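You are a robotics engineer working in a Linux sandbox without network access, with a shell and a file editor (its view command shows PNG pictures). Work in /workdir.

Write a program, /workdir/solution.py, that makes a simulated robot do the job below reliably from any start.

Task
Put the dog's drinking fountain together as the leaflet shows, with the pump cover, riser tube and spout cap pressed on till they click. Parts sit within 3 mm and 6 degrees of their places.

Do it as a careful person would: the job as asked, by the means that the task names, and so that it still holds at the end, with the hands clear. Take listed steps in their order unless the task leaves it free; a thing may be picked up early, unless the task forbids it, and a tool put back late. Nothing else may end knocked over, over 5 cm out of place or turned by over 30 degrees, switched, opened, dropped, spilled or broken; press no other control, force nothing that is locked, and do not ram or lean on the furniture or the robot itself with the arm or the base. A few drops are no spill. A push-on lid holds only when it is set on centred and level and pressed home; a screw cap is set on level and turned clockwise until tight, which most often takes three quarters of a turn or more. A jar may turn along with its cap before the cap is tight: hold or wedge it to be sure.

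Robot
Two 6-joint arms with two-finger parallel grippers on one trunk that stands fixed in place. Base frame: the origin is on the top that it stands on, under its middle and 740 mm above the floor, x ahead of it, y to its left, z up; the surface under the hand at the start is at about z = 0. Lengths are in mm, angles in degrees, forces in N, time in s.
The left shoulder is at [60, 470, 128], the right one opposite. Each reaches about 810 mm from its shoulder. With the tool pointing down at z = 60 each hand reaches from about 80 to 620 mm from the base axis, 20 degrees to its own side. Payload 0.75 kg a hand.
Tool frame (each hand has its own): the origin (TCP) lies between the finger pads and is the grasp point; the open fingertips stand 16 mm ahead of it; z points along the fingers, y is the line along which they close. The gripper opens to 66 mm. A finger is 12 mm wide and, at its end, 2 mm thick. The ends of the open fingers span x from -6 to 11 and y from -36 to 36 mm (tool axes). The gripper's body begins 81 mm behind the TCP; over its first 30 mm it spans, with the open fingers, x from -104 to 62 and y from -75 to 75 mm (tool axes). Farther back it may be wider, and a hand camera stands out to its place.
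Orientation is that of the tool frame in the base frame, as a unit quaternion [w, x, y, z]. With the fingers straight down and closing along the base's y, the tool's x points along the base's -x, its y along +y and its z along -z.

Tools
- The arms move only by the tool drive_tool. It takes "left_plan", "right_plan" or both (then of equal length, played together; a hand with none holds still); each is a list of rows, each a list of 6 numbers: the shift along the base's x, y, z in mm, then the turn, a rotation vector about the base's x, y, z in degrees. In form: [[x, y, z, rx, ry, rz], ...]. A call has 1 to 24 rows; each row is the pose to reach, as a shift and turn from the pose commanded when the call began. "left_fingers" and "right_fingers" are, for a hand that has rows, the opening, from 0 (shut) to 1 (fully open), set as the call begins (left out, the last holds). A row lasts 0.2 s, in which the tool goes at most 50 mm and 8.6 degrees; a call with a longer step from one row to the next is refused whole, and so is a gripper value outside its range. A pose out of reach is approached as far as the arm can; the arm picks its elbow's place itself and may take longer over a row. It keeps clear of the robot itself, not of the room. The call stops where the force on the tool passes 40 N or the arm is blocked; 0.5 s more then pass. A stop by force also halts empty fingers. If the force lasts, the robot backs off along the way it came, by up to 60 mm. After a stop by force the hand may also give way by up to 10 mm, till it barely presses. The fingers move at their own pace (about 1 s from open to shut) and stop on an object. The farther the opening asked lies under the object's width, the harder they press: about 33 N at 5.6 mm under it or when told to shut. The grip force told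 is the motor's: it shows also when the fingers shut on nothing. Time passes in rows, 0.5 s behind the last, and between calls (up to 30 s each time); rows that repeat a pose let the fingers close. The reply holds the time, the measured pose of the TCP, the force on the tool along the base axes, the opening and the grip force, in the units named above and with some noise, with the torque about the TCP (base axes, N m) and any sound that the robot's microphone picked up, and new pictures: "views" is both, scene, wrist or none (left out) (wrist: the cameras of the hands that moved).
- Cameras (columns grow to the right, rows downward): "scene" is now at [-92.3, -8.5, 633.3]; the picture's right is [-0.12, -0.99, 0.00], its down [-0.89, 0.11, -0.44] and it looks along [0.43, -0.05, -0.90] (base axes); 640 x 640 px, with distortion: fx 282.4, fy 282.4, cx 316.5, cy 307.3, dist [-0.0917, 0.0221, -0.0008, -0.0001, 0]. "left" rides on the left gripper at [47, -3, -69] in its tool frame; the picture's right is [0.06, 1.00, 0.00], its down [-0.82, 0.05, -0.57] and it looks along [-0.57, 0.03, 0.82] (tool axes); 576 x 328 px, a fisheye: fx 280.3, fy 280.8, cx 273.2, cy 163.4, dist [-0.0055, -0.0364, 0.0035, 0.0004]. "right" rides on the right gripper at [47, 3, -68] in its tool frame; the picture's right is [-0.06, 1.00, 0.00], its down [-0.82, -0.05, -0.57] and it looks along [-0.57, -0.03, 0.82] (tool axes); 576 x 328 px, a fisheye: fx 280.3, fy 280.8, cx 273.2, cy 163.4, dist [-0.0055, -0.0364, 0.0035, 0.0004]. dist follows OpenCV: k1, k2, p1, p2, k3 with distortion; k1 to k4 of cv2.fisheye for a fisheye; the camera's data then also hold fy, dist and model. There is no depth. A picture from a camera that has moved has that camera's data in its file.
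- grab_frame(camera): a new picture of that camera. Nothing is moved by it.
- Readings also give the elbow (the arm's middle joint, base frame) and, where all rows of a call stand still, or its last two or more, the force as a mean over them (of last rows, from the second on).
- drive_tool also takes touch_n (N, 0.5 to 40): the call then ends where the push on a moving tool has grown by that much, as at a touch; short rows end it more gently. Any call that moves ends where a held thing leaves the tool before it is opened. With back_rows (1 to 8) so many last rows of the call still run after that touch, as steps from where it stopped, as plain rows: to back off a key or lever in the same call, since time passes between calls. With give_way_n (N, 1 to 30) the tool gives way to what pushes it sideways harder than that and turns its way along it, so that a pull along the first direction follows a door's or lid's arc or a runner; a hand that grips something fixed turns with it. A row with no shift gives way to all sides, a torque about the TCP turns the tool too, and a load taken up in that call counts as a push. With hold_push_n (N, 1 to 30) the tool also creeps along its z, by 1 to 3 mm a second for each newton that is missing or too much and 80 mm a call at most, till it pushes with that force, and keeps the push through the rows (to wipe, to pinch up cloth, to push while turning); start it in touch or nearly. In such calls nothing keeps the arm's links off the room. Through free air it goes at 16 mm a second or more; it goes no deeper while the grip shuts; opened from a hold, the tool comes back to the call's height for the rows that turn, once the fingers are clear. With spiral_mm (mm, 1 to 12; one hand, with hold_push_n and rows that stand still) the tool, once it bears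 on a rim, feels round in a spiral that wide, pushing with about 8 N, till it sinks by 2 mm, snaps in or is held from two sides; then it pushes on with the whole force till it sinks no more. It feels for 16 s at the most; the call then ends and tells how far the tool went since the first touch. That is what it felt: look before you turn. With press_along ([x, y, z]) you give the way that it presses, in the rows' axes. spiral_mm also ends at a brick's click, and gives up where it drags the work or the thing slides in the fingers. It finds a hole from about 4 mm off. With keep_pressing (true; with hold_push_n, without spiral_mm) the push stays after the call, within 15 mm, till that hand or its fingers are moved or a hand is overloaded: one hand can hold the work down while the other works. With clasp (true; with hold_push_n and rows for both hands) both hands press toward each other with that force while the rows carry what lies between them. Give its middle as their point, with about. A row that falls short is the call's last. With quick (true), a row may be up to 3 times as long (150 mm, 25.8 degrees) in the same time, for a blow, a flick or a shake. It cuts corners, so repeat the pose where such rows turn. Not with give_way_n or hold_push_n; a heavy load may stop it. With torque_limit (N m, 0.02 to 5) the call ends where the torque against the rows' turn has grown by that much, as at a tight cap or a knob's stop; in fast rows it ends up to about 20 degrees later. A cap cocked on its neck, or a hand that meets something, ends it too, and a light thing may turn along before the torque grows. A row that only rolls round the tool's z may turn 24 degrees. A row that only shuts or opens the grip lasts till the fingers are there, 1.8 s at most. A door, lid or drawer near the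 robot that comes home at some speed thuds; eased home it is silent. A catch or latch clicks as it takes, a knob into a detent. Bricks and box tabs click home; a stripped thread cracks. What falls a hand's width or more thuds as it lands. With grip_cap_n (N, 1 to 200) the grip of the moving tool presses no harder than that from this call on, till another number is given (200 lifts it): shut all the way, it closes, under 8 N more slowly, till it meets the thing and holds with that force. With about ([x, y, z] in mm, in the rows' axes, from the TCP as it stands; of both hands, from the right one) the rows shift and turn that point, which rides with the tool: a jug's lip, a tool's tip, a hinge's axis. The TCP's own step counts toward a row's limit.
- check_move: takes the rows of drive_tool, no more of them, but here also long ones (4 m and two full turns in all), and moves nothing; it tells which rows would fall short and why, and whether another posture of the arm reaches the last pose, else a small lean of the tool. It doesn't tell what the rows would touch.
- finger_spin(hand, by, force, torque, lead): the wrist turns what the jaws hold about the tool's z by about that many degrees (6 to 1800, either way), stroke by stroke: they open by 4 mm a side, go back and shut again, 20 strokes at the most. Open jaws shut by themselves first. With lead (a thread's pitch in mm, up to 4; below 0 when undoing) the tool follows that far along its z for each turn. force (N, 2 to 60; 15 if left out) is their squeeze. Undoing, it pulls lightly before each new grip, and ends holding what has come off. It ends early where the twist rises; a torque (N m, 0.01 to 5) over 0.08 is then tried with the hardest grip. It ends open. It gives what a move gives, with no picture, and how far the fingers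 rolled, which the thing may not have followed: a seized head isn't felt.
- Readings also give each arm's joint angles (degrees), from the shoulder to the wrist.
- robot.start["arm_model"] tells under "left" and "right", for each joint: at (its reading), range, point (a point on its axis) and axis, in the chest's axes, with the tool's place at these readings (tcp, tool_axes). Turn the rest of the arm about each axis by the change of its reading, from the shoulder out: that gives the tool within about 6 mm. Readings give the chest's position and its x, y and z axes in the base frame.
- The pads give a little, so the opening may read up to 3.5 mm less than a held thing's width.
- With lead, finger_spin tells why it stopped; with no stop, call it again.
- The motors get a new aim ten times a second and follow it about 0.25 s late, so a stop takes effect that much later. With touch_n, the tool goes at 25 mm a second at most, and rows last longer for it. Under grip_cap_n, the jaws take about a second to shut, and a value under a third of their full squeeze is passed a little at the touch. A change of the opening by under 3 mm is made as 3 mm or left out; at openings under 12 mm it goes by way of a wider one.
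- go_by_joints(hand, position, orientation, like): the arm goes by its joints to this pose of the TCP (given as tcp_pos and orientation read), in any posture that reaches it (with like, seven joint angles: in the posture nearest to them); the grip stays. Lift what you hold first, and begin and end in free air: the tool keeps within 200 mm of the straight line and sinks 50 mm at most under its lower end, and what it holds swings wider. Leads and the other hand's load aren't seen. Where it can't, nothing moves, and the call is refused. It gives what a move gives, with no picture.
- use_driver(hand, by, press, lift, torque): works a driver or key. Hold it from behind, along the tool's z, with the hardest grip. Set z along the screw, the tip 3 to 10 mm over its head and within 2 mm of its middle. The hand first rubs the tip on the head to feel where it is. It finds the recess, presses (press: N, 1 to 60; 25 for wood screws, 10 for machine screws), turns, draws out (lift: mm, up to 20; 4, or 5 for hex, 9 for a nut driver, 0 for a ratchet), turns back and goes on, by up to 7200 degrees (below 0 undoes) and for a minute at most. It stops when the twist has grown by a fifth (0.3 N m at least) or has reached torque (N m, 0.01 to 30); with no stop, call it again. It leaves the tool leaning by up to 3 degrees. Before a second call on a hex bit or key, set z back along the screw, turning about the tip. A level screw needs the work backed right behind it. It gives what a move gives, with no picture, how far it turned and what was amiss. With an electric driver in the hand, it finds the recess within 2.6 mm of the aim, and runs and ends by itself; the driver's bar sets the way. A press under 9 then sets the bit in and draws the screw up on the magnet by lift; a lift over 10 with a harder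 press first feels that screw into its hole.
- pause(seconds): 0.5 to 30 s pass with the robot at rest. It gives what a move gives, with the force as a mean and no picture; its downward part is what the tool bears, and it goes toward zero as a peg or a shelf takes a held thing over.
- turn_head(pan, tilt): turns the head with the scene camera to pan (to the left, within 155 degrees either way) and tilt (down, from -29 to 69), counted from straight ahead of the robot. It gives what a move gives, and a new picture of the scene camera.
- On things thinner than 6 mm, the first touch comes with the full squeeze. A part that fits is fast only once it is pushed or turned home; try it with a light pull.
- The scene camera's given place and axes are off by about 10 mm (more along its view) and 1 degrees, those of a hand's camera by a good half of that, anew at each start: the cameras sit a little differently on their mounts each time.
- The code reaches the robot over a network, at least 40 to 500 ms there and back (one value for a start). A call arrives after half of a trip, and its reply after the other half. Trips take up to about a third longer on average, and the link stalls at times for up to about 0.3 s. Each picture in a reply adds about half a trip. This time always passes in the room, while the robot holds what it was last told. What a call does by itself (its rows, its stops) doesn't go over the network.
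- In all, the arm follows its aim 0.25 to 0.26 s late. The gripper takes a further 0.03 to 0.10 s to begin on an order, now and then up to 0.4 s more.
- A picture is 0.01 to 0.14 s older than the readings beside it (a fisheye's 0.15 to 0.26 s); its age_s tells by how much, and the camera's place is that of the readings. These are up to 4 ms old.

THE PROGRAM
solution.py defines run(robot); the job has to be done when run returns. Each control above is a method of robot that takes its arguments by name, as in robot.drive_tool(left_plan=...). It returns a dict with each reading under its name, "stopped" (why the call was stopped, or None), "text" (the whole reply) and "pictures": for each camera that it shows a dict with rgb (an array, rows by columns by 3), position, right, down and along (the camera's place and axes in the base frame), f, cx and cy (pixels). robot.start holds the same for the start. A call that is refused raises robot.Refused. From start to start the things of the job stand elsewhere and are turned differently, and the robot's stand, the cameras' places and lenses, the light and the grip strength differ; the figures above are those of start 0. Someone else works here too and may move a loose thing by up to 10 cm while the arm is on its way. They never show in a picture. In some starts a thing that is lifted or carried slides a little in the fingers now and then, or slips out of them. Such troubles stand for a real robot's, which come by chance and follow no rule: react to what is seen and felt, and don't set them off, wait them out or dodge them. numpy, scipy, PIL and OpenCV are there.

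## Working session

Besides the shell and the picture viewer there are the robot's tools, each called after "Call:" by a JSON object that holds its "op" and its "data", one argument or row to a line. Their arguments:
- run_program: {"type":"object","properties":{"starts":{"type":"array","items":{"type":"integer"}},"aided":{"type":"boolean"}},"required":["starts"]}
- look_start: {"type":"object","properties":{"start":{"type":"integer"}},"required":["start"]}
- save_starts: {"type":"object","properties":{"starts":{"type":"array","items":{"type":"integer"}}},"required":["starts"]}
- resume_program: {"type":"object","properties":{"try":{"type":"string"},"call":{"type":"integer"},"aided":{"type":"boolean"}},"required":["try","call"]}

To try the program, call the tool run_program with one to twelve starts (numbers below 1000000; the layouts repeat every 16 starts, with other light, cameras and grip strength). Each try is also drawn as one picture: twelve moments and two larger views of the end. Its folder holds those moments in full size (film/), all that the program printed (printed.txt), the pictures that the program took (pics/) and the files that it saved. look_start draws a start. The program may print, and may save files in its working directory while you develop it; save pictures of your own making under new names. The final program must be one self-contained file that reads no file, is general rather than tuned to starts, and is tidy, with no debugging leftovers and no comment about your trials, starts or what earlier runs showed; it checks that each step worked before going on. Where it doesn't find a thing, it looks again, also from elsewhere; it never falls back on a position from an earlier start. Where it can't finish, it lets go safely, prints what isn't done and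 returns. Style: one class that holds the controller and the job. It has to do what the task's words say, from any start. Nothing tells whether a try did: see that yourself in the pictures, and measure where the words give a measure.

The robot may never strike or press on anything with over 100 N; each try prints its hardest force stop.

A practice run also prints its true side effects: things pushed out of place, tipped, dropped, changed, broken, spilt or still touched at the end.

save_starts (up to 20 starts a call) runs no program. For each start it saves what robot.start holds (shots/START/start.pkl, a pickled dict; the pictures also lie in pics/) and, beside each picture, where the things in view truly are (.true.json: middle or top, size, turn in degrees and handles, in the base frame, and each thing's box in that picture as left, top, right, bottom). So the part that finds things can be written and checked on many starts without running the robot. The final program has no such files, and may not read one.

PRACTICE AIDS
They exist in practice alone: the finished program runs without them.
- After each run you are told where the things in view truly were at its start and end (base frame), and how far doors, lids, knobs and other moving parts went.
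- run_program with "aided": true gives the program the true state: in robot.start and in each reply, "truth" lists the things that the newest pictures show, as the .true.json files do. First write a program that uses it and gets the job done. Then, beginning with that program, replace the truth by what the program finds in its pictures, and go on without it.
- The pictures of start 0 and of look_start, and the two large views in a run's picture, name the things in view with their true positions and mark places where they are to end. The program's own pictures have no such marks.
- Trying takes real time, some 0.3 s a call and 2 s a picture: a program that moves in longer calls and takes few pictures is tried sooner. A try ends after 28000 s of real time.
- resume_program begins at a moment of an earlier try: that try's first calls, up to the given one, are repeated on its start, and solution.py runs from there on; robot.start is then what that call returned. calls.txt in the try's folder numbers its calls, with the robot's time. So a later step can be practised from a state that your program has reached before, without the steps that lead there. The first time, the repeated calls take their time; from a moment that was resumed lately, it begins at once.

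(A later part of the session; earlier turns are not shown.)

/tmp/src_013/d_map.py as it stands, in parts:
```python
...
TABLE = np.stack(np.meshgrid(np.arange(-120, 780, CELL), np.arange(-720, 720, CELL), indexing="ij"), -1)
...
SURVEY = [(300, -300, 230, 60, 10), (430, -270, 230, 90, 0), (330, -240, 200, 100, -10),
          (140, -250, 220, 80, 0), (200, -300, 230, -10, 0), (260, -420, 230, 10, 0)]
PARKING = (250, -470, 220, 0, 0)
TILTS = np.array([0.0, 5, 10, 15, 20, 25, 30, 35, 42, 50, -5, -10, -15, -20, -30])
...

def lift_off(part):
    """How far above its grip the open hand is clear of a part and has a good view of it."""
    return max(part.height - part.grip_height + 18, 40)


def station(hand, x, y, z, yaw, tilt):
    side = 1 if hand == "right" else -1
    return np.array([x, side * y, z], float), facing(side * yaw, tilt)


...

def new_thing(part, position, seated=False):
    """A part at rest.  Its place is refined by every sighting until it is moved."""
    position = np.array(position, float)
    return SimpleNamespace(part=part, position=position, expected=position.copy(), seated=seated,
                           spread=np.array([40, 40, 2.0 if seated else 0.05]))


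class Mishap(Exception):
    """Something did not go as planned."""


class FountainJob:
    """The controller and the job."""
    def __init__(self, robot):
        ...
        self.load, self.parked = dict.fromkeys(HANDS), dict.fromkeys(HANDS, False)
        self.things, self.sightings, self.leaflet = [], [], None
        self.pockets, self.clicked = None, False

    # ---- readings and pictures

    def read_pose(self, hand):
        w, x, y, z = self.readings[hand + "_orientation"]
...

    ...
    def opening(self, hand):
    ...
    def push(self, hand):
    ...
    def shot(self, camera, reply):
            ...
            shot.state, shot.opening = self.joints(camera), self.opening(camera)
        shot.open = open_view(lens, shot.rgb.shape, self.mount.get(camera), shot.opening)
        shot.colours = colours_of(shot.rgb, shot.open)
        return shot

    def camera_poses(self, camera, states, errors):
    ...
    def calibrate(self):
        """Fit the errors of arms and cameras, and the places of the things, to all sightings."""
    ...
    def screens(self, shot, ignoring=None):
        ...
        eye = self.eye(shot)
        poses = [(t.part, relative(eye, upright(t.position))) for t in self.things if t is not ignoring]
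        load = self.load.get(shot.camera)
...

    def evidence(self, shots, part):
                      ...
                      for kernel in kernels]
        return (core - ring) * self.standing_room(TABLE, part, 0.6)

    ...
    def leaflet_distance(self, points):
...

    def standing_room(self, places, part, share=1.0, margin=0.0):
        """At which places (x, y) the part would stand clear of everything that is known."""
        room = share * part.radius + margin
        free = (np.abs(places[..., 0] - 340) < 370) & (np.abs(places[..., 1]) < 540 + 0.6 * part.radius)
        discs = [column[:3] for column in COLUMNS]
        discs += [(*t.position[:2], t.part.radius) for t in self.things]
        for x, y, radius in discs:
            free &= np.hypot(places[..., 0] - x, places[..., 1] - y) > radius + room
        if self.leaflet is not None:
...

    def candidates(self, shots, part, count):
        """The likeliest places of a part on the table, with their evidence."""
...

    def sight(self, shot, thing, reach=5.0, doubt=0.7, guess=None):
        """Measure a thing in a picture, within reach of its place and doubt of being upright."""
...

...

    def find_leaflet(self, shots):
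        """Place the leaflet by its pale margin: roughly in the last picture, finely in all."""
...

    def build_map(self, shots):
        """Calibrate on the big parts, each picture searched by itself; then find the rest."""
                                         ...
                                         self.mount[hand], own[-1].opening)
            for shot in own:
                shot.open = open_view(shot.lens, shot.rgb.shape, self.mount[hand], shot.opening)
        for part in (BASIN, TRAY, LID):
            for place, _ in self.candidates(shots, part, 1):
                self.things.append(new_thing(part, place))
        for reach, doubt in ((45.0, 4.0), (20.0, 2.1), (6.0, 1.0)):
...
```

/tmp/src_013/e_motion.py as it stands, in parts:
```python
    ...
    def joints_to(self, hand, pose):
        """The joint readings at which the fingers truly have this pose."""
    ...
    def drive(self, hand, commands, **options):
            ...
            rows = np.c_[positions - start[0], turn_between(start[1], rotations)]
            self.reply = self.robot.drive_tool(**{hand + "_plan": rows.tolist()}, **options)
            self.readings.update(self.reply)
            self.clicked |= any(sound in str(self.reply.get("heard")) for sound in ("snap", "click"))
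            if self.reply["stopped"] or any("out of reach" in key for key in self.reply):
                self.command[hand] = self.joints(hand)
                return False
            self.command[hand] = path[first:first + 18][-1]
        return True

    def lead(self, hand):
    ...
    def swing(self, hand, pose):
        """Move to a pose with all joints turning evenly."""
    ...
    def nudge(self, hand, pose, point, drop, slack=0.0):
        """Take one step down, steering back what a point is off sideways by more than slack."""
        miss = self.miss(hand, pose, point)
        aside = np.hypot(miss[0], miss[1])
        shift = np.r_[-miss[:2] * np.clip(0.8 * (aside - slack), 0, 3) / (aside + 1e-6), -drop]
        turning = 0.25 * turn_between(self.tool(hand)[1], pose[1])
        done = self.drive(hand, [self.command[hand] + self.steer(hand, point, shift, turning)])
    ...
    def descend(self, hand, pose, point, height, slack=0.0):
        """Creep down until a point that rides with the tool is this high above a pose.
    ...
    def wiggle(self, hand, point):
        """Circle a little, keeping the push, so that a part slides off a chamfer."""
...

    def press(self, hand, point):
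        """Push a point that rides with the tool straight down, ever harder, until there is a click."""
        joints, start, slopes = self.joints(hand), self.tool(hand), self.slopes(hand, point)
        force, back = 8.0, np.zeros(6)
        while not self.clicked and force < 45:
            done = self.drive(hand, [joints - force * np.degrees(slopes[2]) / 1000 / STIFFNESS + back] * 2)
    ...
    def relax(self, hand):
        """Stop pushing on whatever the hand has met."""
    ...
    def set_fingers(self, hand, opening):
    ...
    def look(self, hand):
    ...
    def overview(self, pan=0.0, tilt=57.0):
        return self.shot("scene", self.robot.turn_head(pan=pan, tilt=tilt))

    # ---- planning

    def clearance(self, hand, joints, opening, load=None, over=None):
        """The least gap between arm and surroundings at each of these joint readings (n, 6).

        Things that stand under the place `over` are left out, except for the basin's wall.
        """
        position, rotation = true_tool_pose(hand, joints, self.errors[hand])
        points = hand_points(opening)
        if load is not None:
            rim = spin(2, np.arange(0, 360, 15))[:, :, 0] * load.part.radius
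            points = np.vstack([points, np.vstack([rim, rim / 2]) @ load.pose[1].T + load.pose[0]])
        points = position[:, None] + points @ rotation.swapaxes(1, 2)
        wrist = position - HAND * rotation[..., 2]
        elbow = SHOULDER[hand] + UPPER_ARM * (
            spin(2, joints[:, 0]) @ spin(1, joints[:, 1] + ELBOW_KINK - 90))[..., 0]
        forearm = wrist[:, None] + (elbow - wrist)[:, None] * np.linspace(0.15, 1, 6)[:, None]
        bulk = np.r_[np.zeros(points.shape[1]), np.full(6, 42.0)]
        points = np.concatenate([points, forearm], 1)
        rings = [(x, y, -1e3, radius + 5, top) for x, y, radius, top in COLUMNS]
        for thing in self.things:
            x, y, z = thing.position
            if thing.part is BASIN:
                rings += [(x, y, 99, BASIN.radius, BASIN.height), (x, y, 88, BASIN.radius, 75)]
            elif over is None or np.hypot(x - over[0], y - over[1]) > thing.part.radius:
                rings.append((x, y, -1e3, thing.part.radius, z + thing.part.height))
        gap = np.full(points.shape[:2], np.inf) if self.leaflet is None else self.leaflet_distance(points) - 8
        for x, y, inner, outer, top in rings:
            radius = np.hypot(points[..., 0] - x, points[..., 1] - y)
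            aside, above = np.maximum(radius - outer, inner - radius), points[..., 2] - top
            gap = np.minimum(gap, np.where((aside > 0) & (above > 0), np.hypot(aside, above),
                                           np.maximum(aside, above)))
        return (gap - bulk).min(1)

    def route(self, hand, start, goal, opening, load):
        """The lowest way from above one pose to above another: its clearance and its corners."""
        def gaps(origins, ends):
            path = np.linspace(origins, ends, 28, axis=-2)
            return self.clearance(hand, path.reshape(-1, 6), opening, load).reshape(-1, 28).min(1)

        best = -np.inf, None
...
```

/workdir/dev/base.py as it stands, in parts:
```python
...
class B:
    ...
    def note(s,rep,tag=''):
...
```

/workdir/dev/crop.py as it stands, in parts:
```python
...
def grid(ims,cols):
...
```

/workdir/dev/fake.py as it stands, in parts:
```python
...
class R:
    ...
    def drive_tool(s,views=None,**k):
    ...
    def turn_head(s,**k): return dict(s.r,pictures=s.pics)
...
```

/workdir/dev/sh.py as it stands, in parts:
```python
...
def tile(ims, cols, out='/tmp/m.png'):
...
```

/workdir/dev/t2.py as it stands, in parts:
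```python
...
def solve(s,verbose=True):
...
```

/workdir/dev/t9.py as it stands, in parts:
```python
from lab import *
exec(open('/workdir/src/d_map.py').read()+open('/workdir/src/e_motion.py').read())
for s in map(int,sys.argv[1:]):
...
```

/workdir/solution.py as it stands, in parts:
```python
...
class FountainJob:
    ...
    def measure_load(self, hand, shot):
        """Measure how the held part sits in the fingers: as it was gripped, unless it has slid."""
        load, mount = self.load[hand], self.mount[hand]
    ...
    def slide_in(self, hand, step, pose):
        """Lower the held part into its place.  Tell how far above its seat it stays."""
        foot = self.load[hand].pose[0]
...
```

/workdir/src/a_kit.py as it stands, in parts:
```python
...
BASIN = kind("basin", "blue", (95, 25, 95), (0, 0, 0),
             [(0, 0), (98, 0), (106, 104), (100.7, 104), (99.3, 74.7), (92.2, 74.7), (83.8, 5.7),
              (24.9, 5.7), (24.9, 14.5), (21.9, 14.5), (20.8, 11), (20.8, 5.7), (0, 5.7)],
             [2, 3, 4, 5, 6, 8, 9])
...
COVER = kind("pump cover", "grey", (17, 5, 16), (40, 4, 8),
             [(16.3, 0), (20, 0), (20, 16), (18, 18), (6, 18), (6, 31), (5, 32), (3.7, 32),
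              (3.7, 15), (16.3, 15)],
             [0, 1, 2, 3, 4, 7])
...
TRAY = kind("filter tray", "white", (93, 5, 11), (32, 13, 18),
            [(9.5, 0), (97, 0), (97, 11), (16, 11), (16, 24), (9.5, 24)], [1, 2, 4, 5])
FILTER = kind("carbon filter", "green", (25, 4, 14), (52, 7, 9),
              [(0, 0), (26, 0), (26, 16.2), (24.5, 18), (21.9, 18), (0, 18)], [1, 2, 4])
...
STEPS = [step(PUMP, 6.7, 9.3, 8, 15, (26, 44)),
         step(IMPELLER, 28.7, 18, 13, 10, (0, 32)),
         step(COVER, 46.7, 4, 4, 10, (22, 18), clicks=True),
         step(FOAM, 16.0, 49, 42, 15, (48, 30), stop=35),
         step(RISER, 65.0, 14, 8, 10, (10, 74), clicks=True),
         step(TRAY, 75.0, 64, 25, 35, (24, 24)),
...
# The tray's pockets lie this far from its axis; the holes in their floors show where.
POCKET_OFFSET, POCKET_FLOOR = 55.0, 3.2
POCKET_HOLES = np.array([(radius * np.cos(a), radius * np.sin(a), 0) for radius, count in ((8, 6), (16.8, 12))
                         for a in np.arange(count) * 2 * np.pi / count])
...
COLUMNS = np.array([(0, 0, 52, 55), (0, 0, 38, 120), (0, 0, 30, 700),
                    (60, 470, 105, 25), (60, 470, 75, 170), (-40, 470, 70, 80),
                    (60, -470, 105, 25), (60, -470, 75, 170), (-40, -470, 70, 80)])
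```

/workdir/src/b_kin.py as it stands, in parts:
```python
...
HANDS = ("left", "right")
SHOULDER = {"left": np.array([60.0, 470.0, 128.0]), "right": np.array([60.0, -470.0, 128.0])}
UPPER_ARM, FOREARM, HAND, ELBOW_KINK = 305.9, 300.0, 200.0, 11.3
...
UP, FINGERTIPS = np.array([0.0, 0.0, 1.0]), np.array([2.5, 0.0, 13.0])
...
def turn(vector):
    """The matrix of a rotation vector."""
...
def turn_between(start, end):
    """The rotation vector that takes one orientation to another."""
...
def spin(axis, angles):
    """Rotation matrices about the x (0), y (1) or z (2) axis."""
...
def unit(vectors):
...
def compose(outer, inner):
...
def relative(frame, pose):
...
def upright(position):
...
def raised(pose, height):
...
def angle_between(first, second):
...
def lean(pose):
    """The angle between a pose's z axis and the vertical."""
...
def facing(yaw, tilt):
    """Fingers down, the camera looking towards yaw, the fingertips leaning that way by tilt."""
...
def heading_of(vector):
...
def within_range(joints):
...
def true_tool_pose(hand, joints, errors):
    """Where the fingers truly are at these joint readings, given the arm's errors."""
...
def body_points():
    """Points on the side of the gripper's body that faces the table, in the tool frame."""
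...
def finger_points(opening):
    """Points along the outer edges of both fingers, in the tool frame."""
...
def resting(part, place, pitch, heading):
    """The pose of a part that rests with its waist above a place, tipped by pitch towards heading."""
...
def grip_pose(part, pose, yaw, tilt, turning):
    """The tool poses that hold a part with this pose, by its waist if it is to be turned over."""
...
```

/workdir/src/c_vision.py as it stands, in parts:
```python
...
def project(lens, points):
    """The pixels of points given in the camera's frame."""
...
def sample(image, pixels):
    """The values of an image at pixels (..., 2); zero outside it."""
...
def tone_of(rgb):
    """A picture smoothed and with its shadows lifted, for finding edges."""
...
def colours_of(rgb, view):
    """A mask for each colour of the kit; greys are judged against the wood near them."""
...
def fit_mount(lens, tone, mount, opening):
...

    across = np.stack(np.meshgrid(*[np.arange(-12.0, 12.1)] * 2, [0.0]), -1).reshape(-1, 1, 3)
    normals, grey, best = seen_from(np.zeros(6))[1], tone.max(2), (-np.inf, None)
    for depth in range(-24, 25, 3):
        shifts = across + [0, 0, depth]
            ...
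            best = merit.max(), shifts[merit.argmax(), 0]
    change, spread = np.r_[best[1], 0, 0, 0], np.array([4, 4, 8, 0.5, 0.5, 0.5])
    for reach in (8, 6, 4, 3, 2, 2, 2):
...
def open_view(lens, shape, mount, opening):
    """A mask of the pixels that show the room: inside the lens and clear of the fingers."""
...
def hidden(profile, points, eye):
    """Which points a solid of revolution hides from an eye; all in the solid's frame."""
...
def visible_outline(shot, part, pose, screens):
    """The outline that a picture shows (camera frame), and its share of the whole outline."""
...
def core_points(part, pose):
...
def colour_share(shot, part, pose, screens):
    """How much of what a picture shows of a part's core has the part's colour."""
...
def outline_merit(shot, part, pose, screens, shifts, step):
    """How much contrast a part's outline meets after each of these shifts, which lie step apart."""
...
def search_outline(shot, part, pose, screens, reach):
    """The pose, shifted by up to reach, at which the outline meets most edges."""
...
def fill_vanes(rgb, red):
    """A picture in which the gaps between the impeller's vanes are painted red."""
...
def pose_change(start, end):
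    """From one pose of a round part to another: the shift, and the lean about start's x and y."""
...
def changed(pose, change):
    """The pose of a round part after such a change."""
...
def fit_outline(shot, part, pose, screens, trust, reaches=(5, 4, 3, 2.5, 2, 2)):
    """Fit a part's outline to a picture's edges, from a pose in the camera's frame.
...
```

View /tmp/m.png

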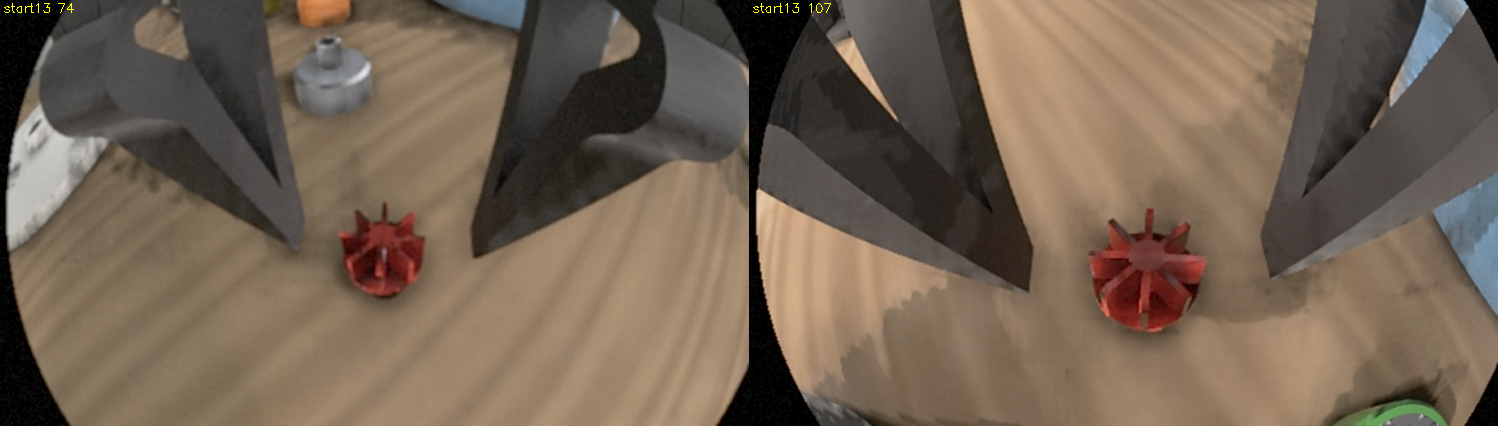

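```bash
cd /workdir; python3 - <<'E'
p='src/c_vision.py'; s=open(p).read()
s=s.replace('np.arange(-12.0, 12.1)] * 2','np.arange(-16.0, 16.1)] * 2').replace('for depth in range(-24, 25, 3):','for depth in range(-39, 40, 3):').replace('np.array([4, 4, 8, 0.5, 0.5, 0.5])','np.array([5, 5, 12, 0.5, 0.5, 0.5])')
open(p,'w').write(s)

p='src/d_map.py'; s=open(p).read()
a=s.index('TILTS = '); b=s.index('def lift_off')
s=s[:a]+'''TILTS = np.arange(-55.0, 56, 5)
# The line from a hand's camera that passes just under its fingertips.
SIGHT = unit(np.array([-0.33, 0.0, 1.0]))
# The ways in which a part that has fallen may rest: pitch and heading.
RESTS = [(0, 0), (180, 0)] + [(pitch, heading) for pitch in (74, 90, 135) for heading in range(0, 360, 15)]
SAFE_GAP, RELAY_COST, ATTEMPTS = 22.0, 4.0, 14


'''+s[b:]
a=s.index('def new_thing'); b=s.index('class Mishap')
s=s[:a]+'''def new_thing(part, pose, seated=False):
    """A part at rest.  While it stands upright, every sighting refines its place."""
    return SimpleNamespace(part=part, position=pose[0], rotation=pose[1], expected=pose[0], seated=seated,
                           spread=np.array([40, 40, 2.0 if pose[0][2] else 0.05]))


def pose_of(thing):
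    return thing.position, thing.rotation


def extent(thing):
    """The column that a thing takes up: x, y, radius, top."""
    part, axis = thing.part, thing.rotation[:, 2]
    half, slant = part.height / 2, np.hypot(axis[0], axis[1])
    x, y, z = thing.position + half * axis
    return x, y, np.hypot(part.radius, slant * half), z + abs(axis[2]) * half + slant * part.radius


def aside(offset):
    """The length of an offset's level part."""
    return np.hypot(offset[..., 0], offset[..., 1])


'''+s[b:]
s=s.replace('''        self.things, self.sightings, self.leaflet = [], [], None
        self.pockets, self.clicked = None, False
''','''        self.things, self.sightings, self.leaflet = [], [], None
        self.pocket, self.last_place, self.blocked = None, None, []
        self.clicks, self.done, self.random = 0, 0, np.random.default_rng(0)
''')
s=s.replace('''    def read_pose(self, hand):''','''    def take(self, reply):
        """Keep a reply's readings, and count the push fits that snap home or pop off."""
        self.reply = reply
        self.readings.update(reply)
        heard = str(reply.get("heard"))
        self.clicks = max(self.clicks + heard.count("snap") + heard.count("click") - heard.count("pop"), 0)
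        return reply

    def read_pose(self, hand):''')
s=s.replace('''        shot.open = open_view(lens, shot.rgb.shape, self.mount.get(camera), shot.opening)
        shot.colours = colours_of(shot.rgb, shot.open)
        return shot
''','''        return self.mask(shot)

    def mask(self, shot):
        shot.open = open_view(shot.lens, shot.rgb.shape, self.mount.get(shot.camera), shot.opening)
        shot.colours = colours_of(shot.rgb, shot.open)
        shot.filled = tone_of(fill_vanes(shot.rgb, shot.colours["red"] * shot.open))
        return shot
''')
s=s.replace('relative(eye, upright(t.position))) for t in self.things if t is not ignoring]','relative(eye, pose_of(t))) for t in self.things if t is not ignoring]')
s=s.replace('''        discs = [column[:3] for column in COLUMNS]
        discs += [(*t.position[:2], t.part.radius) for t in self.things]
        for x, y, radius in discs:
''','''        for x, y, radius, _ in [*COLUMNS, *map(extent, self.things)]:
''')
s=s.replace('''    def standing_room(self, places, part, share=1.0, margin=0.0):
        """At which places (x, y) the part would stand clear of everything that is known."""
        room = share * part.radius + margin
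        free = (np.abs(places[..., 0] - 340) < 370) & (np.abs(places[..., 1]) < 540 + 0.6 * part.radius)
''','''    def ground(self, places):
        """The height of what a part would rest on at these places: the table, or the fountain."""
        top = self.wide_parts()[-1]
        level = BASIN_FLOOR if top.part is BASIN else top.position[2] + POCKET_FLOOR
        return np.where(aside(places - top.position) < BASIN.radius - 6, level, 0.0)

    def standing_room(self, places, room):
        """Which places (x, y) are on the table and have this much room from all that is known."""
        free = (np.abs(places[..., 0] - 340) < 370) & (np.abs(places[..., 1]) < 620)
''')
s=s.replace('self.standing_room(TABLE, part, 0.6)','self.standing_room(TABLE, 0.6 * part.radius)')
a=s.index('    def sight(self'); b=s.index('    def find_leaflet')
s=s[:a]+'''    def shows(self, shot, thing):
        """Whether a picture should show enough of a thing to measure it."""
        pose = relative(self.eye(shot), pose_of(thing))
        points, _, share = visible_outline(shot, thing.part, pose, self.screens(shot, thing))
        return share > 0.3 or (thing.part.wide and len(points) > 70 and aside(pose[0]) < 150)

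    def sight(self, shot, thing, reach=5.0, doubt=0.7):
        """Measure a thing in a picture, within reach of its place and doubt of its axis."""
        if not self.shows(shot, thing):
            return None
        part, eye, screens = thing.part, self.eye(shot), self.screens(shot, thing)
        pose = search_outline(shot, part, relative(eye, pose_of(thing)), screens, reach)
        spread = np.diag([reach ** 2] * 3 + [doubt ** 2] * 2)
        spread[:3, :3] -= np.outer(eye[1][2], eye[1][2]) * max(reach ** 2 - (3 * doubt) ** 2, 0)
        fit = fit_outline(shot, part, pose, screens, np.linalg.inv(spread),
                          (8, 6, 5, 4, 3, 2.5, 2, 2) if doubt > 2 else (4, 3, 2.5, 2, 2))
        if fit is None or fit.support < 0.48 - 0.12 * part.rough:
            return None
        if fit.colour < 0.15 and not (part.wide or thing.seated):
            return None
        return SimpleNamespace(camera=shot.camera, state=shot.state, thing=thing, fit=fit,
                               pose=compose(eye, fit.pose))

    def find_all(self, part):
        return [thing for thing in self.things if thing.part is part]

    def fountain(self):
        """The basin and what is in place in it."""
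        return self.find_all(BASIN) + [thing for thing in self.things if thing.seated]

    def wide_parts(self):
        """The parts that tell where the fountain is, from the bottom up."""
        return [thing for thing in self.fountain() if thing.part.wide]

    def forget(self, thing):
        self.things = [other for other in self.things if other is not thing]

    def move(self, thing, position):
        """Note that a thing has moved sideways; the fountain moves as a whole."""
        shift = (position - thing.position) * [1, 1, 0]
        for thing in self.fountain() if thing.seated or thing.part is BASIN else [thing]:
            before = SimpleNamespace(**vars(thing))
            for seen in self.sightings:
                seen.thing = before if seen.thing is thing else seen.thing
            thing.position, thing.expected = thing.position + shift, thing.expected + shift

    def observe(self, shot, thing, reach=5.0):
        """Measure a thing in a new picture and refine the map by it.  Tell whether it is there."""
        tipped = lean(pose_of(thing)) > 1
        seen = self.sight(shot, thing, reach, 1.5 if tipped else 0.7)
        self.note("observe", thing, seen, shot)
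        if seen and tipped:
            thing.position, thing.rotation = seen.pose
        elif seen:
            if aside(seen.pose[0] - thing.position) > 3:
                self.move(thing, seen.pose[0])
            self.sightings.append(seen)
            self.calibrate()
        return seen is not None

    def discover(self, shots, part):
        """Put the best supported place of an upright part on the map, if there is one."""
        best = 0.0, None, []
        for place, evidence in self.candidates(shots, part, 4):
            thing = new_thing(part, upright(place))
            seen = [s for s in (self.sight(shot, thing, 12.0) for shot in shots) if s]
            if seen:
                thing.position = np.median([s.pose[0] for s in seen], 0) * [1, 1, 0]
                seen = [s for s in seen if np.linalg.norm(s.pose[0] - thing.position) < 6]
                merit = evidence * sum(s.fit.support - 0.35 for s in seen)
                best = max(best, (merit, thing, seen), key=lambda entry: entry[0])
        if best[1] is not None:
            self.things.append(best[1])
            self.sightings += best[2]

    def likely_rests(self, shots, part, place, reach):
        """For each way to rest, the part's likeliest pose near a place; the best first."""
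        steps = np.arange(-reach, reach + 1, 2.0)
        places = place + np.stack(np.meshgrid(steps, steps, [0]), -1).reshape(-1, 3)
        places = places[aside(places - place) <= reach]
        for twin in self.find_all(part):
            places = places[aside(places - twin.position) > part.radius]
        places[:, 2] = self.ground(places)
        eyes, middle, found = [self.eye(shot) for shot in shots], np.median(places, 0), []
        for pitch, heading in RESTS[:1] if part.wide else RESTS:
            pose, merit = resting(part, middle, pitch, heading), 0
            for shot, eye in zip(shots, eyes):
                shifts, seen = (places - middle) @ eye[1], relative(eye, pose)
                core = project(shot.lens, core_points(part, seen) + shifts[:, None])
                merit = merit + (outline_merit(shot, part, seen, [], shifts, 2.0)
                                 + sample(shot.colours[part.colour], core).mean(1) / 128)
            found.append((merit.max(), (pose[0] + places[merit.argmax()] - middle, pose[1])))
        return [pose for _, pose in sorted(found, key=lambda entry: -entry[0])]

    def identify(self, shots, part, poses):
        """Put a part on the map with that one of these poses which all pictures bear out best."""
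        best = 0.0, None
        for pose in poses:
            thing = new_thing(part, pose)
            seen = [self.sight(shot, thing, 5.0, 1.0 if lean(pose) % 180 < 1 else 6.0) for shot in shots]
            if all(seen) and np.linalg.norm(seen[0].pose[0] - seen[-1].pose[0]) < 8:
                merit = sum((s.fit.support - 0.35) * (0.5 + s.fit.colour) * s.fit.length ** 0.5 for s in seen)
                self.note("guess", merit, pose, seen)
                if lean(pose) % 180 < 1:
                    pose = np.r_[np.mean([s.pose[0][:2] for s in seen], 0), pose[0][2]], pose[1]
                else:
                    pose = changed(pose, np.mean([pose_change(pose, s.pose) for s in seen], 0))
                best = max(best, (merit * (1.1 if lean(pose) < 1 else 1), pose), key=lambda entry: entry[0])
        if best[1] is None:
            return None
        self.things.append(new_thing(part, best[1]))
        return self.things[-1]

    def find_pocket(self, shot):
        """Find a free pocket of the tray by the holes in its floor.  Tell whether there is one."""
        tray, eye, yaws = self.find_all(TRAY)[0], self.eye(shot), np.arange(0, 360, 0.25)
        holes = POCKET_HOLES + [POCKET_OFFSET, 0, POCKET_FLOOR]
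        ring = np.array([(0, 0, 0), (3.8, 0, 0), (-3.8, 0, 0), (0, 3.8, 0), (0, -3.8, 0)])
        points = tray.position + (holes + ring[:, None])[:, None] @ spin(2, yaws).swapaxes(1, 2)
        pixels = project(shot.lens, (points - eye[0]) @ eye[1])
        values, shown = sample(shot.tone[..., 1].copy(), pixels), sample(shot.open, pixels).min(0)
        merit = (np.clip(values[1:].min(0) - values[0], 0, 20) * shown).sum(1)
        self.note("pocket", yaws[merit.argmax()], merit.max(), np.roll(merit, 720)[merit.argmax()], np.median(merit))
        if merit.max() < 60:
            return False
        self.pocket = spin(2, yaws[merit.argmax()])[:, 0] * POCKET_OFFSET
        for other in self.find_all(FILTER):
            if other.seated:
                other.position = tray.position - self.pocket + POCKET_FLOOR * UP
        return True

'''+s[b:]
s=s.replace('''            for shot in own:
                shot.open = open_view(shot.lens, shot.rgb.shape, self.mount[hand], shot.opening)
''','''            for shot in own:
                self.mask(shot)
''')
s=s.replace('self.things.append(new_thing(part, place))','self.things.append(new_thing(part, upright(place)))')
open(p,'w').write(s)

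p='src/a_kit.py'; s=open(p).read()
s=s.replace('POCKET_OFFSET, POCKET_FLOOR = 55.0, 3.2','POCKET_OFFSET, POCKET_FLOOR, BASIN_FLOOR = 55.0, 3.2, 5.7')
open(p,'w').write(s)

p='src/e_motion.py'; s=open(p).read()
s=s.replace('''            self.reply = self.robot.drive_tool(**{hand + "_plan": rows.tolist()}, **options)
            self.readings.update(self.reply)
            self.clicked |= any(sound in str(self.reply.get("heard")) for sound in ("snap", "click"))
            if self.reply["stopped"] or any("out of reach" in key for key in self.reply):
                self.command[hand] = self.joints(hand)
                return False
            self.command[hand] = path[first:first + 18][-1]
        return True
''','''            reply = self.take(self.robot.drive_tool(**{hand + "_plan": rows.tolist()}, **options))
            stopped = reply["stopped"] or any("out of reach" in key for key in reply)
            self.command[hand] = self.joints(hand) if stopped else path[first:first + 18][-1]
            if self.load[hand] and self.opening(hand) < self.load[hand].part.width - 9:
                self.lose(hand)
            if stopped:
                return False
        return True

    def lose(self, hand):
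        """Note where the held part has left the fingers."""
        name, self.last_place = self.load[hand].part.name, self.load_pose(hand)[0]
        self.load[hand] = None
        raise Mishap(f"the {name} slipped out of the fingers")

    def load_pose(self, hand):
        return compose(self.tool(hand), self.load[hand].pose)
''')
s=s.replace('''        aside = np.hypot(miss[0], miss[1])
        shift = np.r_[-miss[:2] * np.clip(0.8 * (aside - slack), 0, 3) / (aside + 1e-6), -drop]
''','''        shift = np.r_[-unit(miss[:2]) * np.clip(0.8 * (aside(miss) - slack), 0, 3), -drop]
''')
s=s.replace('''    def press(self, hand, point):
        """Push a point that rides with the tool straight down, ever harder, until there is a click."""''','''    def press(self, hand, point, clicks):
        """Push a point that rides with the tool straight down, ever harder, until so many have clicked."""''')
s=s.replace('while not self.clicked and force < 45:','while self.clicks < clicks and force < 45:')
s=s.replace('self.shot("scene", self.robot.turn_head(pan=pan, tilt=tilt))','self.shot("scene", self.take(self.robot.turn_head(pan=pan, tilt=tilt)))')
a=s.index('    # ---- planning')
s=s[:a]+'''    # ---- planning

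    def clearance(self, hand, joints, opening, load=None, over=None):
        """The least gap between arm and surroundings at each of these joint readings (n, 6).

        Things that stand under the place `over` are left out, except for the basin's wall.
        """
        position, rotation = true_tool_pose(hand, joints, self.errors[hand])
        body = body_points()
        points = np.vstack([body, finger_points(opening)])
        if load is not None:
            rim = spin(2, np.arange(0, 360, 20))[:, :, 0] * load.part.radius
            rim = np.vstack([rim, rim / 2, rim + (0 if load.part.wide else load.part.height) * UP])
            points = np.vstack([points, rim @ load.pose[1].T + load.pose[0]])
        points = position[:, None] + points @ rotation.swapaxes(1, 2)
        wrist = position - HAND * rotation[..., 2]
        elbow = SHOULDER[hand] + UPPER_ARM * (
            spin(2, joints[:, 0]) @ spin(1, joints[:, 1] + ELBOW_KINK - 90))[..., 0]
        forearm = wrist[:, None] + (elbow - wrist)[:, None] * np.linspace(0.15, 1, 6)[:, None]
        bulk = np.r_[np.zeros(points.shape[1]), np.full(6, 42.0)]
        points = np.concatenate([points, forearm], 1)
        rings = [(x, y, -1e3, radius + 5, top) for x, y, radius, top in COLUMNS]
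        for thing in self.things:
            x, y, radius, top = extent(thing)
            if thing.part is BASIN:
                rings += [(x, y, 99, radius, top), (x, y, 88, radius, 75)]
            elif over is None or np.hypot(x - over[0], y - over[1]) > radius:
                rings.append((x, y, -1e3, radius, top))
        gap = np.full(points.shape[:2], np.inf) if self.leaflet is None else self.leaflet_distance(points) - 8
        gap[:, :len(body)] = np.minimum(gap, points[..., 2])[:, :len(body)]
        for x, y, inner, outer, top in rings:
            radius = np.hypot(points[..., 0] - x, points[..., 1] - y)
            beside, above = np.maximum(radius - outer, inner - radius), points[..., 2] - top
            gap = np.minimum(gap, np.where((beside > 0) & (above > 0), np.hypot(beside, above),
                                           np.maximum(beside, above)))
        return (gap - bulk).min(1)

    def route(self, hand, goal):
        """The safest low way from above the hand to above a goal: its least gap and its corners."""
        start, load = self.tool(hand), self.load[hand]

        def judge(corners):
            joints = np.array([self.joints_to(hand, pose) for pose in corners])
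            path = np.linspace(joints[:-1], joints[1:], 28, axis=1)
            gaps = self.clearance(hand, path.reshape(-1, 6), self.opening(hand), load).reshape(-1, 28)
            risk = (np.maximum(SAFE_GAP + 4 - gaps, 0) ** 2).mean(1)
            length = np.abs(np.diff(joints, axis=0)).max(1)
            return SimpleNamespace(corners=corners, gap=gaps.min(), risk=risk @ (length + 5) / 60)

        lowest = BASIN.height + 20 + (16 if load is None else max(load.pose[0][2], 16))
        best = None
        for height in np.arange(lowest, 300, 18):
            way = judge([self.highest(hand, pose, height) for pose in (start, goal)])
            best = way if best is None or way.risk < 0.9 * best.risk else best
            if best.risk < 1:
                return best
        first, last = [self.highest(hand, pose, 230) for pose in (start, goal)]
        ends = [self.joints_to(hand, pose) for pose in (first, last)]
        between = ends[0] + self.random.random((80, 1)) * (ends[1] - ends[0])
        positions, rotations = true_tool_pose(hand, between, self.errors[hand])
        positions[:, :2] += self.random.normal(0, 100, (80, 2))
        positions[:, 2] = self.random.uniform(140, 290, 80)
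        rotations = spin(2, self.random.normal(0, 25, 80)) @ rotations
        usable = within_range(self.joints_to(hand, (positions, rotations)))
        for via in zip(positions[usable], rotations[usable]):
            way = judge([first, via, last])
            best = way if way.risk < 0.7 * best.risk - 3 else best
        return best

    def highest(self, hand, pose, height):
        """The pose raised to this height, or as far towards it as the arm reaches."""
        lifts = np.linspace(0, max(height - pose[0][2], 0), 24)
        poses = pose[0] + np.outer(lifts, UP), np.tile(pose[1], (24, 1, 1))
        reached = np.logical_and.accumulate(within_range(self.joints_to(hand, poses)))
        return raised(pose, lifts[max(reached.sum() - 1, 0)])

    def go_over(self, hand, pose):
        """Go up, across and down to a pose."""
        now = self.tool(hand)
        if aside(pose[0] - now[0]) < 12 and np.linalg.norm(turn_between(pose[1], now[1])) < 12:
            done = self.line(hand, raised(now, pose[0][2] + 8 - now[0][2]), 15) and self.line(hand, pose, 10)
        else:
            way = self.route(hand, pose)
            self.note("route", way)
            if way.gap < 2:
                raise Mishap(f"the {hand} hand has no clear way")
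            done = way.corners[0][0][2] < now[0][2] + 3 or self.line(hand, way.corners[0])
            for corner in way.corners[1:]:
                done = done and self.swing(hand, corner)
            done = done and self.line(hand, pose)
        if not done:
            raise Mishap(f"the {hand} hand was stopped on its way")

    def park(self, *hands):
        for hand in hands:
            if not self.parked[hand]:
                self.go_over(hand, station(hand, *PARKING))
                self.parked[hand] = True

    def travel(self, hand, pose):
        """Take a hand to a pose, with the other one out of its way."""
        self.park(HANDS[hand == "left"])
        self.parked[hand] = False
        self.go_over(hand, pose)

    def awkwardness(self, hand, pose, yaws, tilts, gap):
        """The cost of tool poses: little room, a twisted wrist, or a way that was blocked before."""
        twist = (yaws - heading_of(pose[0].mean(0) - SHOULDER[hand]) + 180) % 360 - 180
        cost = np.maximum(SAFE_GAP - gap, 0) ** 2 / 25 + (twist / 70) ** 2 + np.abs(tilts) / 12
        for position, rotation in self.blocked:
            angle = np.linalg.norm(turn_between(rotation, pose[1]), axis=1)
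            cost += 10 * np.exp(-(angle / 30) ** 2) * (np.linalg.norm(pose[0] - position, axis=1) < 50)
        return np.where(gap > 5, cost, np.inf)

    def viewpoints(self, hand, place, distance):
        """Tool poses from which a hand's camera sees a place, each with its cost and line of sight."""
        yaws, tilts = [grid.ravel() for grid in np.meshgrid(np.arange(0.0, 360, 15), (-15.0, 0, 15, 30))]
        rotations = facing(yaws, tilts)
        eyes = place - distance * rotations @ SIGHT
        pose = eyes - rotations @ self.mount[hand][0], rotations
        joints, basin = self.joints_to(hand, pose), self.find_all(BASIN)[0].position
        gap = self.clearance(hand, joints, 66.0) - 8
        gap[~within_range(joints) | hidden(BASIN.profile, eyes - basin, place - basin)] = 0
        cost = self.awkwardness(hand, pose, yaws, tilts, gap) + self.random.random(len(gap))
        return [SimpleNamespace(hand=hand, cost=cost[i], pose=(pose[0][i], rotations[i]),
                                line=place - eyes[i]) for i in np.flatnonzero(np.isfinite(cost))]

    def look_at(self, place, distance, hands=HANDS, count=1):
        """Take pictures of a place with one hand's camera, each from another side."""
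        views, shots = [view for hand in hands for view in self.viewpoints(hand, place, distance)], []
        while views and len(shots) < count:
            best = min(views, key=lambda view: view.cost)
            views = [view for view in views
                     if view.hand == best.hand and angle_between(view.line, best.line) > 22]
            if self.opening(best.hand) < 60:
                self.set_fingers(best.hand, 66)
            self.travel(best.hand, best.pose)
            shots.append(self.look(best.hand))
        return shots

    def stances(self, part, pose, turning, lift, most_tilt=90):
        """The best way to hold a part with this pose, for each hand and angle to the part's axis."""
        pitch, found = 5 * round(lean(pose) / 5), {}
        if 25 < pitch < 155:
            yaws, pitches = heading_of(pose[1][:, 2]) + np.array([0, 180]), np.array([pitch, -pitch])
        else:
            yaws, pitches = np.arange(0.0, 360, 10), np.full(36, 180 * round(pitch / 180))
        tilts = TILTS[np.abs(TILTS) <= most_tilt]
        yaws, pitches, tilts = [grid.ravel() for grid in np.broadcast_arrays(yaws, pitches, tilts[:, None])]
        tool = grip_pose(part, pose, yaws, tilts, turning)
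        for hand in HANDS:
            joints, gap = self.joints_to(hand, tool), np.zeros(len(yaws))
            usable = within_range(joints) & within_range(self.joints_to(hand, raised(tool, lift)))
            if usable.any():
                gap[usable] = self.clearance(hand, joints[usable], min(part.width + 24, 66),
                                             over=pose[0] + part.waist * pose[1][:, 2])
            cost = self.awkwardness(hand, tool, yaws, tilts, gap)
            for i in np.argsort(cost)[:np.isfinite(cost).sum()]:
                found.setdefault((hand, (pitches[i] + tilts[i]) % 360),
                                 SimpleNamespace(cost=cost[i], yaw=yaws[i], tilt=tilts[i], pose=pose,
                                                 hand=hand, turning=turning))
        return found

    def free_spots(self, part, origin):
        """Places on the table to put a part down at, well apart and the handiest first."""
        places = TABLE[::4, ::4].reshape(-1, 2)
        room = np.hypot(part.radius, part.height / 2)
        places = places[self.standing_room(places, room + 14) & (np.abs(places[:, 1]) < 480)]
        roomy = sum(self.standing_room(places, room + margin) for margin in (25, 40, 55, 70))
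        places = np.insert(places, 2, 0, axis=1)
        far = np.array([np.linalg.norm(places - SHOULDER[hand], axis=1) for hand in HANDS])
        nearest = np.argmin([np.linalg.norm(origin - SHOULDER[hand]) for hand in HANDS])
        rank = (np.maximum(far[[nearest, 1]] - 470, 0).sum(0) / 15 - 1.5 * roomy
                + np.maximum(260 - far.min(0), 0) / 15 + aside(places - origin) / 150)
        spots = []
        while len(spots) < 8 and np.isfinite(rank).any():
            spots.append(places[rank.argmin()])
            rank[aside(places - spots[-1]) < 45] = np.inf
        return spots

    def seat_stances(self, step):
        return self.stances(step.part, upright(self.seat_of(step)), False, entry_height(step), step.tilt)

    def relay(self, step, picks, origin, turning):
        """The best carry to a spot on the table, counting what is then left to do from there."""
        part, ends, plans = step.part, self.seat_stances(step), []
        for spot in self.free_spots(part, origin):
            stand = self.stances(part, upright(spot), turning, lift_off(part))
            onward = min(carry(stand, ends).cost, 60)
            plans.append(carry(picks, stand, onward))
            if turning:
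                for heading in range(0, 360, 30):
                    lying = self.stances(part, resting(part, spot, 90, heading), True, lift_off(part))
                    plans.append(carry(picks, lying, onward + carry(lying, stand, 3 * RELAY_COST).cost))
                inverted = self.stances(part, resting(part, spot, 180, 0), True, lift_off(part))
                plans.append(carry(picks, inverted, onward + 100))
        return min(plans + [carry({}, {})], key=lambda plan: plan.cost)

    def plan(self, thing, step):
        """How to bring a thing on: to its seat, or first to a handier spot or pose on the table."""
        part, turning = thing.part, lean(pose_of(thing)) > 25
        picks = self.stances(part, pose_of(thing), turning, lift_off(part))
        best = carry({} if turning else picks, self.seat_stances(step))
        best.relay = False
        if best.cost > RELAY_COST:
            self.forget(thing)
            other = self.relay(step, picks, thing.position, turning)
            self.things.append(thing)
            if other.cost + RELAY_COST < best.cost:
                best, other.relay = other, True
        if not np.isfinite(best.cost):
            raise Mishap(f"no hand can take the {part.name} to its place")
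        return best
'''
open(p,'w').write(s)

p='src/d_map.py'; s=open(p).read()
s=s.replace('''def station(hand''','''def entry_height(step):
    """How far above its seat a part is clear of the fountain."""
    return max(BASIN.height - step.seat, step.depth) + 14


def carry(picks, puts, further=0.0):
    """The cheapest pair of stances with the same hand and the same grip."""
    plans = [SimpleNamespace(cost=pick.cost + puts[grip].cost + further, pick=pick, put=puts[grip])
             for grip, pick in picks.items() if grip in puts]
    return min(plans, key=lambda plan: plan.cost, default=SimpleNamespace(cost=np.inf))


def station(hand''')
open(p,'w').write(s)
E
cat > src/f_job.py <<'E'

    # ---- looking for things

    def survey(self):
        """Take pictures of the whole table with both hands and the head."""
        shots = []
        for hand in HANDS:
            for numbers in SURVEY + [PARKING]:
                if self.things:
                    self.travel(hand, station(hand, *numbers))
                else:
                    self.swing(hand, station(hand, *numbers))
                if numbers is not PARKING:
                    shots.append(self.look(hand))
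            self.parked[hand] = True
        return shots + [self.overview()]

    def look_from_above(self):
        self.park(*HANDS)
        return [self.overview(pan, 60.0) for pan in (25.0, -25.0)]

    def inspect(self, step, place, reach):
        """Look closely for a step's part near a place, resting in any way, or at its seat."""
        part, seat = step.part, self.seat_of(step)
        place = np.r_[place[:2], self.ground(place)]
        shots = self.look_at(place + 15 * UP, 180 + part.radius * part.wide, count=2)
        if not shots:
            return None
        poses = self.likely_rests(shots, part, place, reach)
        poses = poses[:10] + [pose for pose in poses[10:] if lean(pose) % 180 < 1]
        if aside(seat - place) < reach:
            poses += [upright(seat + share * step.depth * UP) for share in (0, 0.5, 1)]
        thing = self.identify(shots, part, poses)
        self.note("inspect", part, place, thing)
        self.recent += shots
        return thing

    def find(self, step):
        """The loose part for a step.  If it isn't on the map, look for it in ever more places."""
        part, tried = step.part, []
        for thing in self.find_all(part):
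            if not thing.seated:
                return thing
        hint, self.last_place, self.recent = self.last_place, None, []
        places = [] if hint is None else [hint]
        basin = self.find_all(BASIN)[0].position
        if hint is not None and aside(hint - basin) < BASIN.radius + 40:
            places.append(basin)
        for place in places:
            if thing := self.inspect(step, place, 84 if place is basin else 50):
                return thing
        for look_round in (self.look_from_above, self.survey):
            self.recent += look_round()
            for place, _ in self.candidates(self.recent, part, 3):
                if all(aside(place - other) > 20 for other in tried):
                    tried.append(place)
                    if thing := self.inspect(step, place, 50):
                        return thing
        if thing := self.inspect(step, basin, 84):
            return thing
        raise Mishap(f"the {part.name} is nowhere to be seen")

    def check_fountain(self, shot):
        """Refine the fountain's place by a picture; it must be there if the picture should show it."""
        found = [self.observe(shot, thing) for thing in self.wide_parts() if self.shows(shot, thing)]
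        if found and not any(found):
            raise Mishap("the basin is not where it was")

    def trace_fountain(self, shot, reach):
        """Follow the fountain if it has moved by up to reach.  Tell how far that was."""
        fountain, things = self.fountain(), self.things
        top = self.wide_parts()[-1]
        probe = new_thing(top.part, pose_of(top))
        self.things = [thing for thing in things if all(thing is not part for part in fountain)]
        for reach, doubt in ((reach, 4.0), (20.0, 2.1), (6.0, 1.0)):
            if seen := self.sight(shot, probe, reach, doubt):
                eye = self.eye(shot)[0]
                probe.position = eye + (seen.pose[0] - eye) * (top.position - eye)[2] / (seen.pose[0] - eye)[2]
        self.things = things
        moved = aside(probe.position - top.position) if seen else 0.0
        self.note("trace", shot.camera, seen and seen.fit.support, probe.position - top.position)
        if moved > 5:
            self.move(top, probe.position)
        return moved

    def view_fountain(self, hands):
        """Measure the fountain from above with one of these hands."""
        for shot in self.look_at(self.find_all(BASIN)[0].position + 90 * UP, 220, hands):
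            if not self.observe(shot, self.wide_parts()[-1]):
                self.trace_fountain(shot, 60.0)
            self.check_fountain(shot)
            return shot
        return None

    def seat_of(self, step):
        if step.part is FILTER:
            return (self.find_all(TRAY)[0].position + self.pocket) * [1, 1, 0] + step.seat * UP
        return self.find_all(BASIN)[0].position + step.seat * UP

    # ---- handling a part

    def measure_load(self, hand, shot):
        """Measure how the held part sits in the fingers: as it was gripped, unless it has slid."""
        load, mount = self.load[hand], self.mount[hand]
        screens, axes = self.screens(shot, load), np.eye(5)
        axes[:3, :3] = mount[1]
        firm, loose = [axes.T @ np.diag(np.array(spread) ** -2.0) @ axes
                       for spread in ([0.6, 0.3, 1.0, 0.5, 0.7], [2.5, 0.5, 5.0, 1.0, 5.0])]
        for reach in (4.0, 12.0):
            start = search_outline(shot, load.part, relative(mount, load.pose), screens, reach)
            fit = fit_outline(shot, load.part, start, screens, loose, (6, 5, 4, 3, 2.5, 2, 2))
            if fit and fit.support > 0.45 - 0.12 * load.part.rough:
                break
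        else:
            self.note("load unseen", fit and (fit.support, fit.colour))
            if load.part.squeeze and not (fit and fit.colour > 0.3):
                self.lose(hand)
            return
        gripped = relative(mount, load.gripped)
        miss, weight = pose_change(gripped, fit.pose) + fit.offset, fit.root.T @ fit.root
        for trust in (firm, loose):
            change = np.linalg.solve(weight + trust, weight @ miss)
            if change @ trust @ miss < 20:
                break
        load.pose = compose(mount, changed(gripped, change))
        self.note("load", fit, change @ trust @ miss, trust is loose, relative(load.gripped, load.pose))

    def confirm(self, hand, thing):
        """Look at a thing under the hand; take it off the map if it isn't there any more."""
        shot = self.look(hand)
        if self.shows(shot, thing) and not self.observe(shot, thing):
            self.forget(thing)
            self.last_place = thing.position
            raise Mishap(f"the {thing.part.name} is not where it was")

    def pick(self, thing, stance):
        hand, part = stance.hand, thing.part

        def grip():
            yaw = stance.yaw
            if 25 < lean(stance.pose) < 155:
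                yaw += heading_of(thing.rotation[:, 2]) - heading_of(stance.pose[1][:, 2])
            return grip_pose(part, pose_of(thing), yaw, stance.tilt, stance.turning)

        self.set_fingers(hand, part.width + 24)
        self.travel(hand, raised(grip(), lift_off(part)))
        self.confirm(hand, thing)
        self.line(hand, raised(grip(), max(lift_off(part) - 18, 24)), 12)
        self.descend(hand, grip(), FINGERTIPS, 10, 0.5)
        self.confirm(hand, thing)
        self.descend(hand, grip(), FINGERTIPS, -1.0 if stance.turning else 0.5, 0.5)
        if self.miss(hand, grip(), FINGERTIPS)[2] > 4:
            self.blocked.append(self.tool(hand))
            raise Mishap(f"the hand does not get down to the {part.name}")
        self.set_fingers(hand, part.squeeze)
        self.forget(thing)
        position, rotation = relative(self.tool(hand), pose_of(thing))
        self.note("grip", position - relative(grip(), pose_of(thing))[0], self.opening(hand))
        if abs(self.opening(hand) - part.width + 1.5) > 5:
            self.set_fingers(hand, part.width + 24)
            self.last_place = thing.position
            raise Mishap(f"the fingers did not close on the {part.name}")
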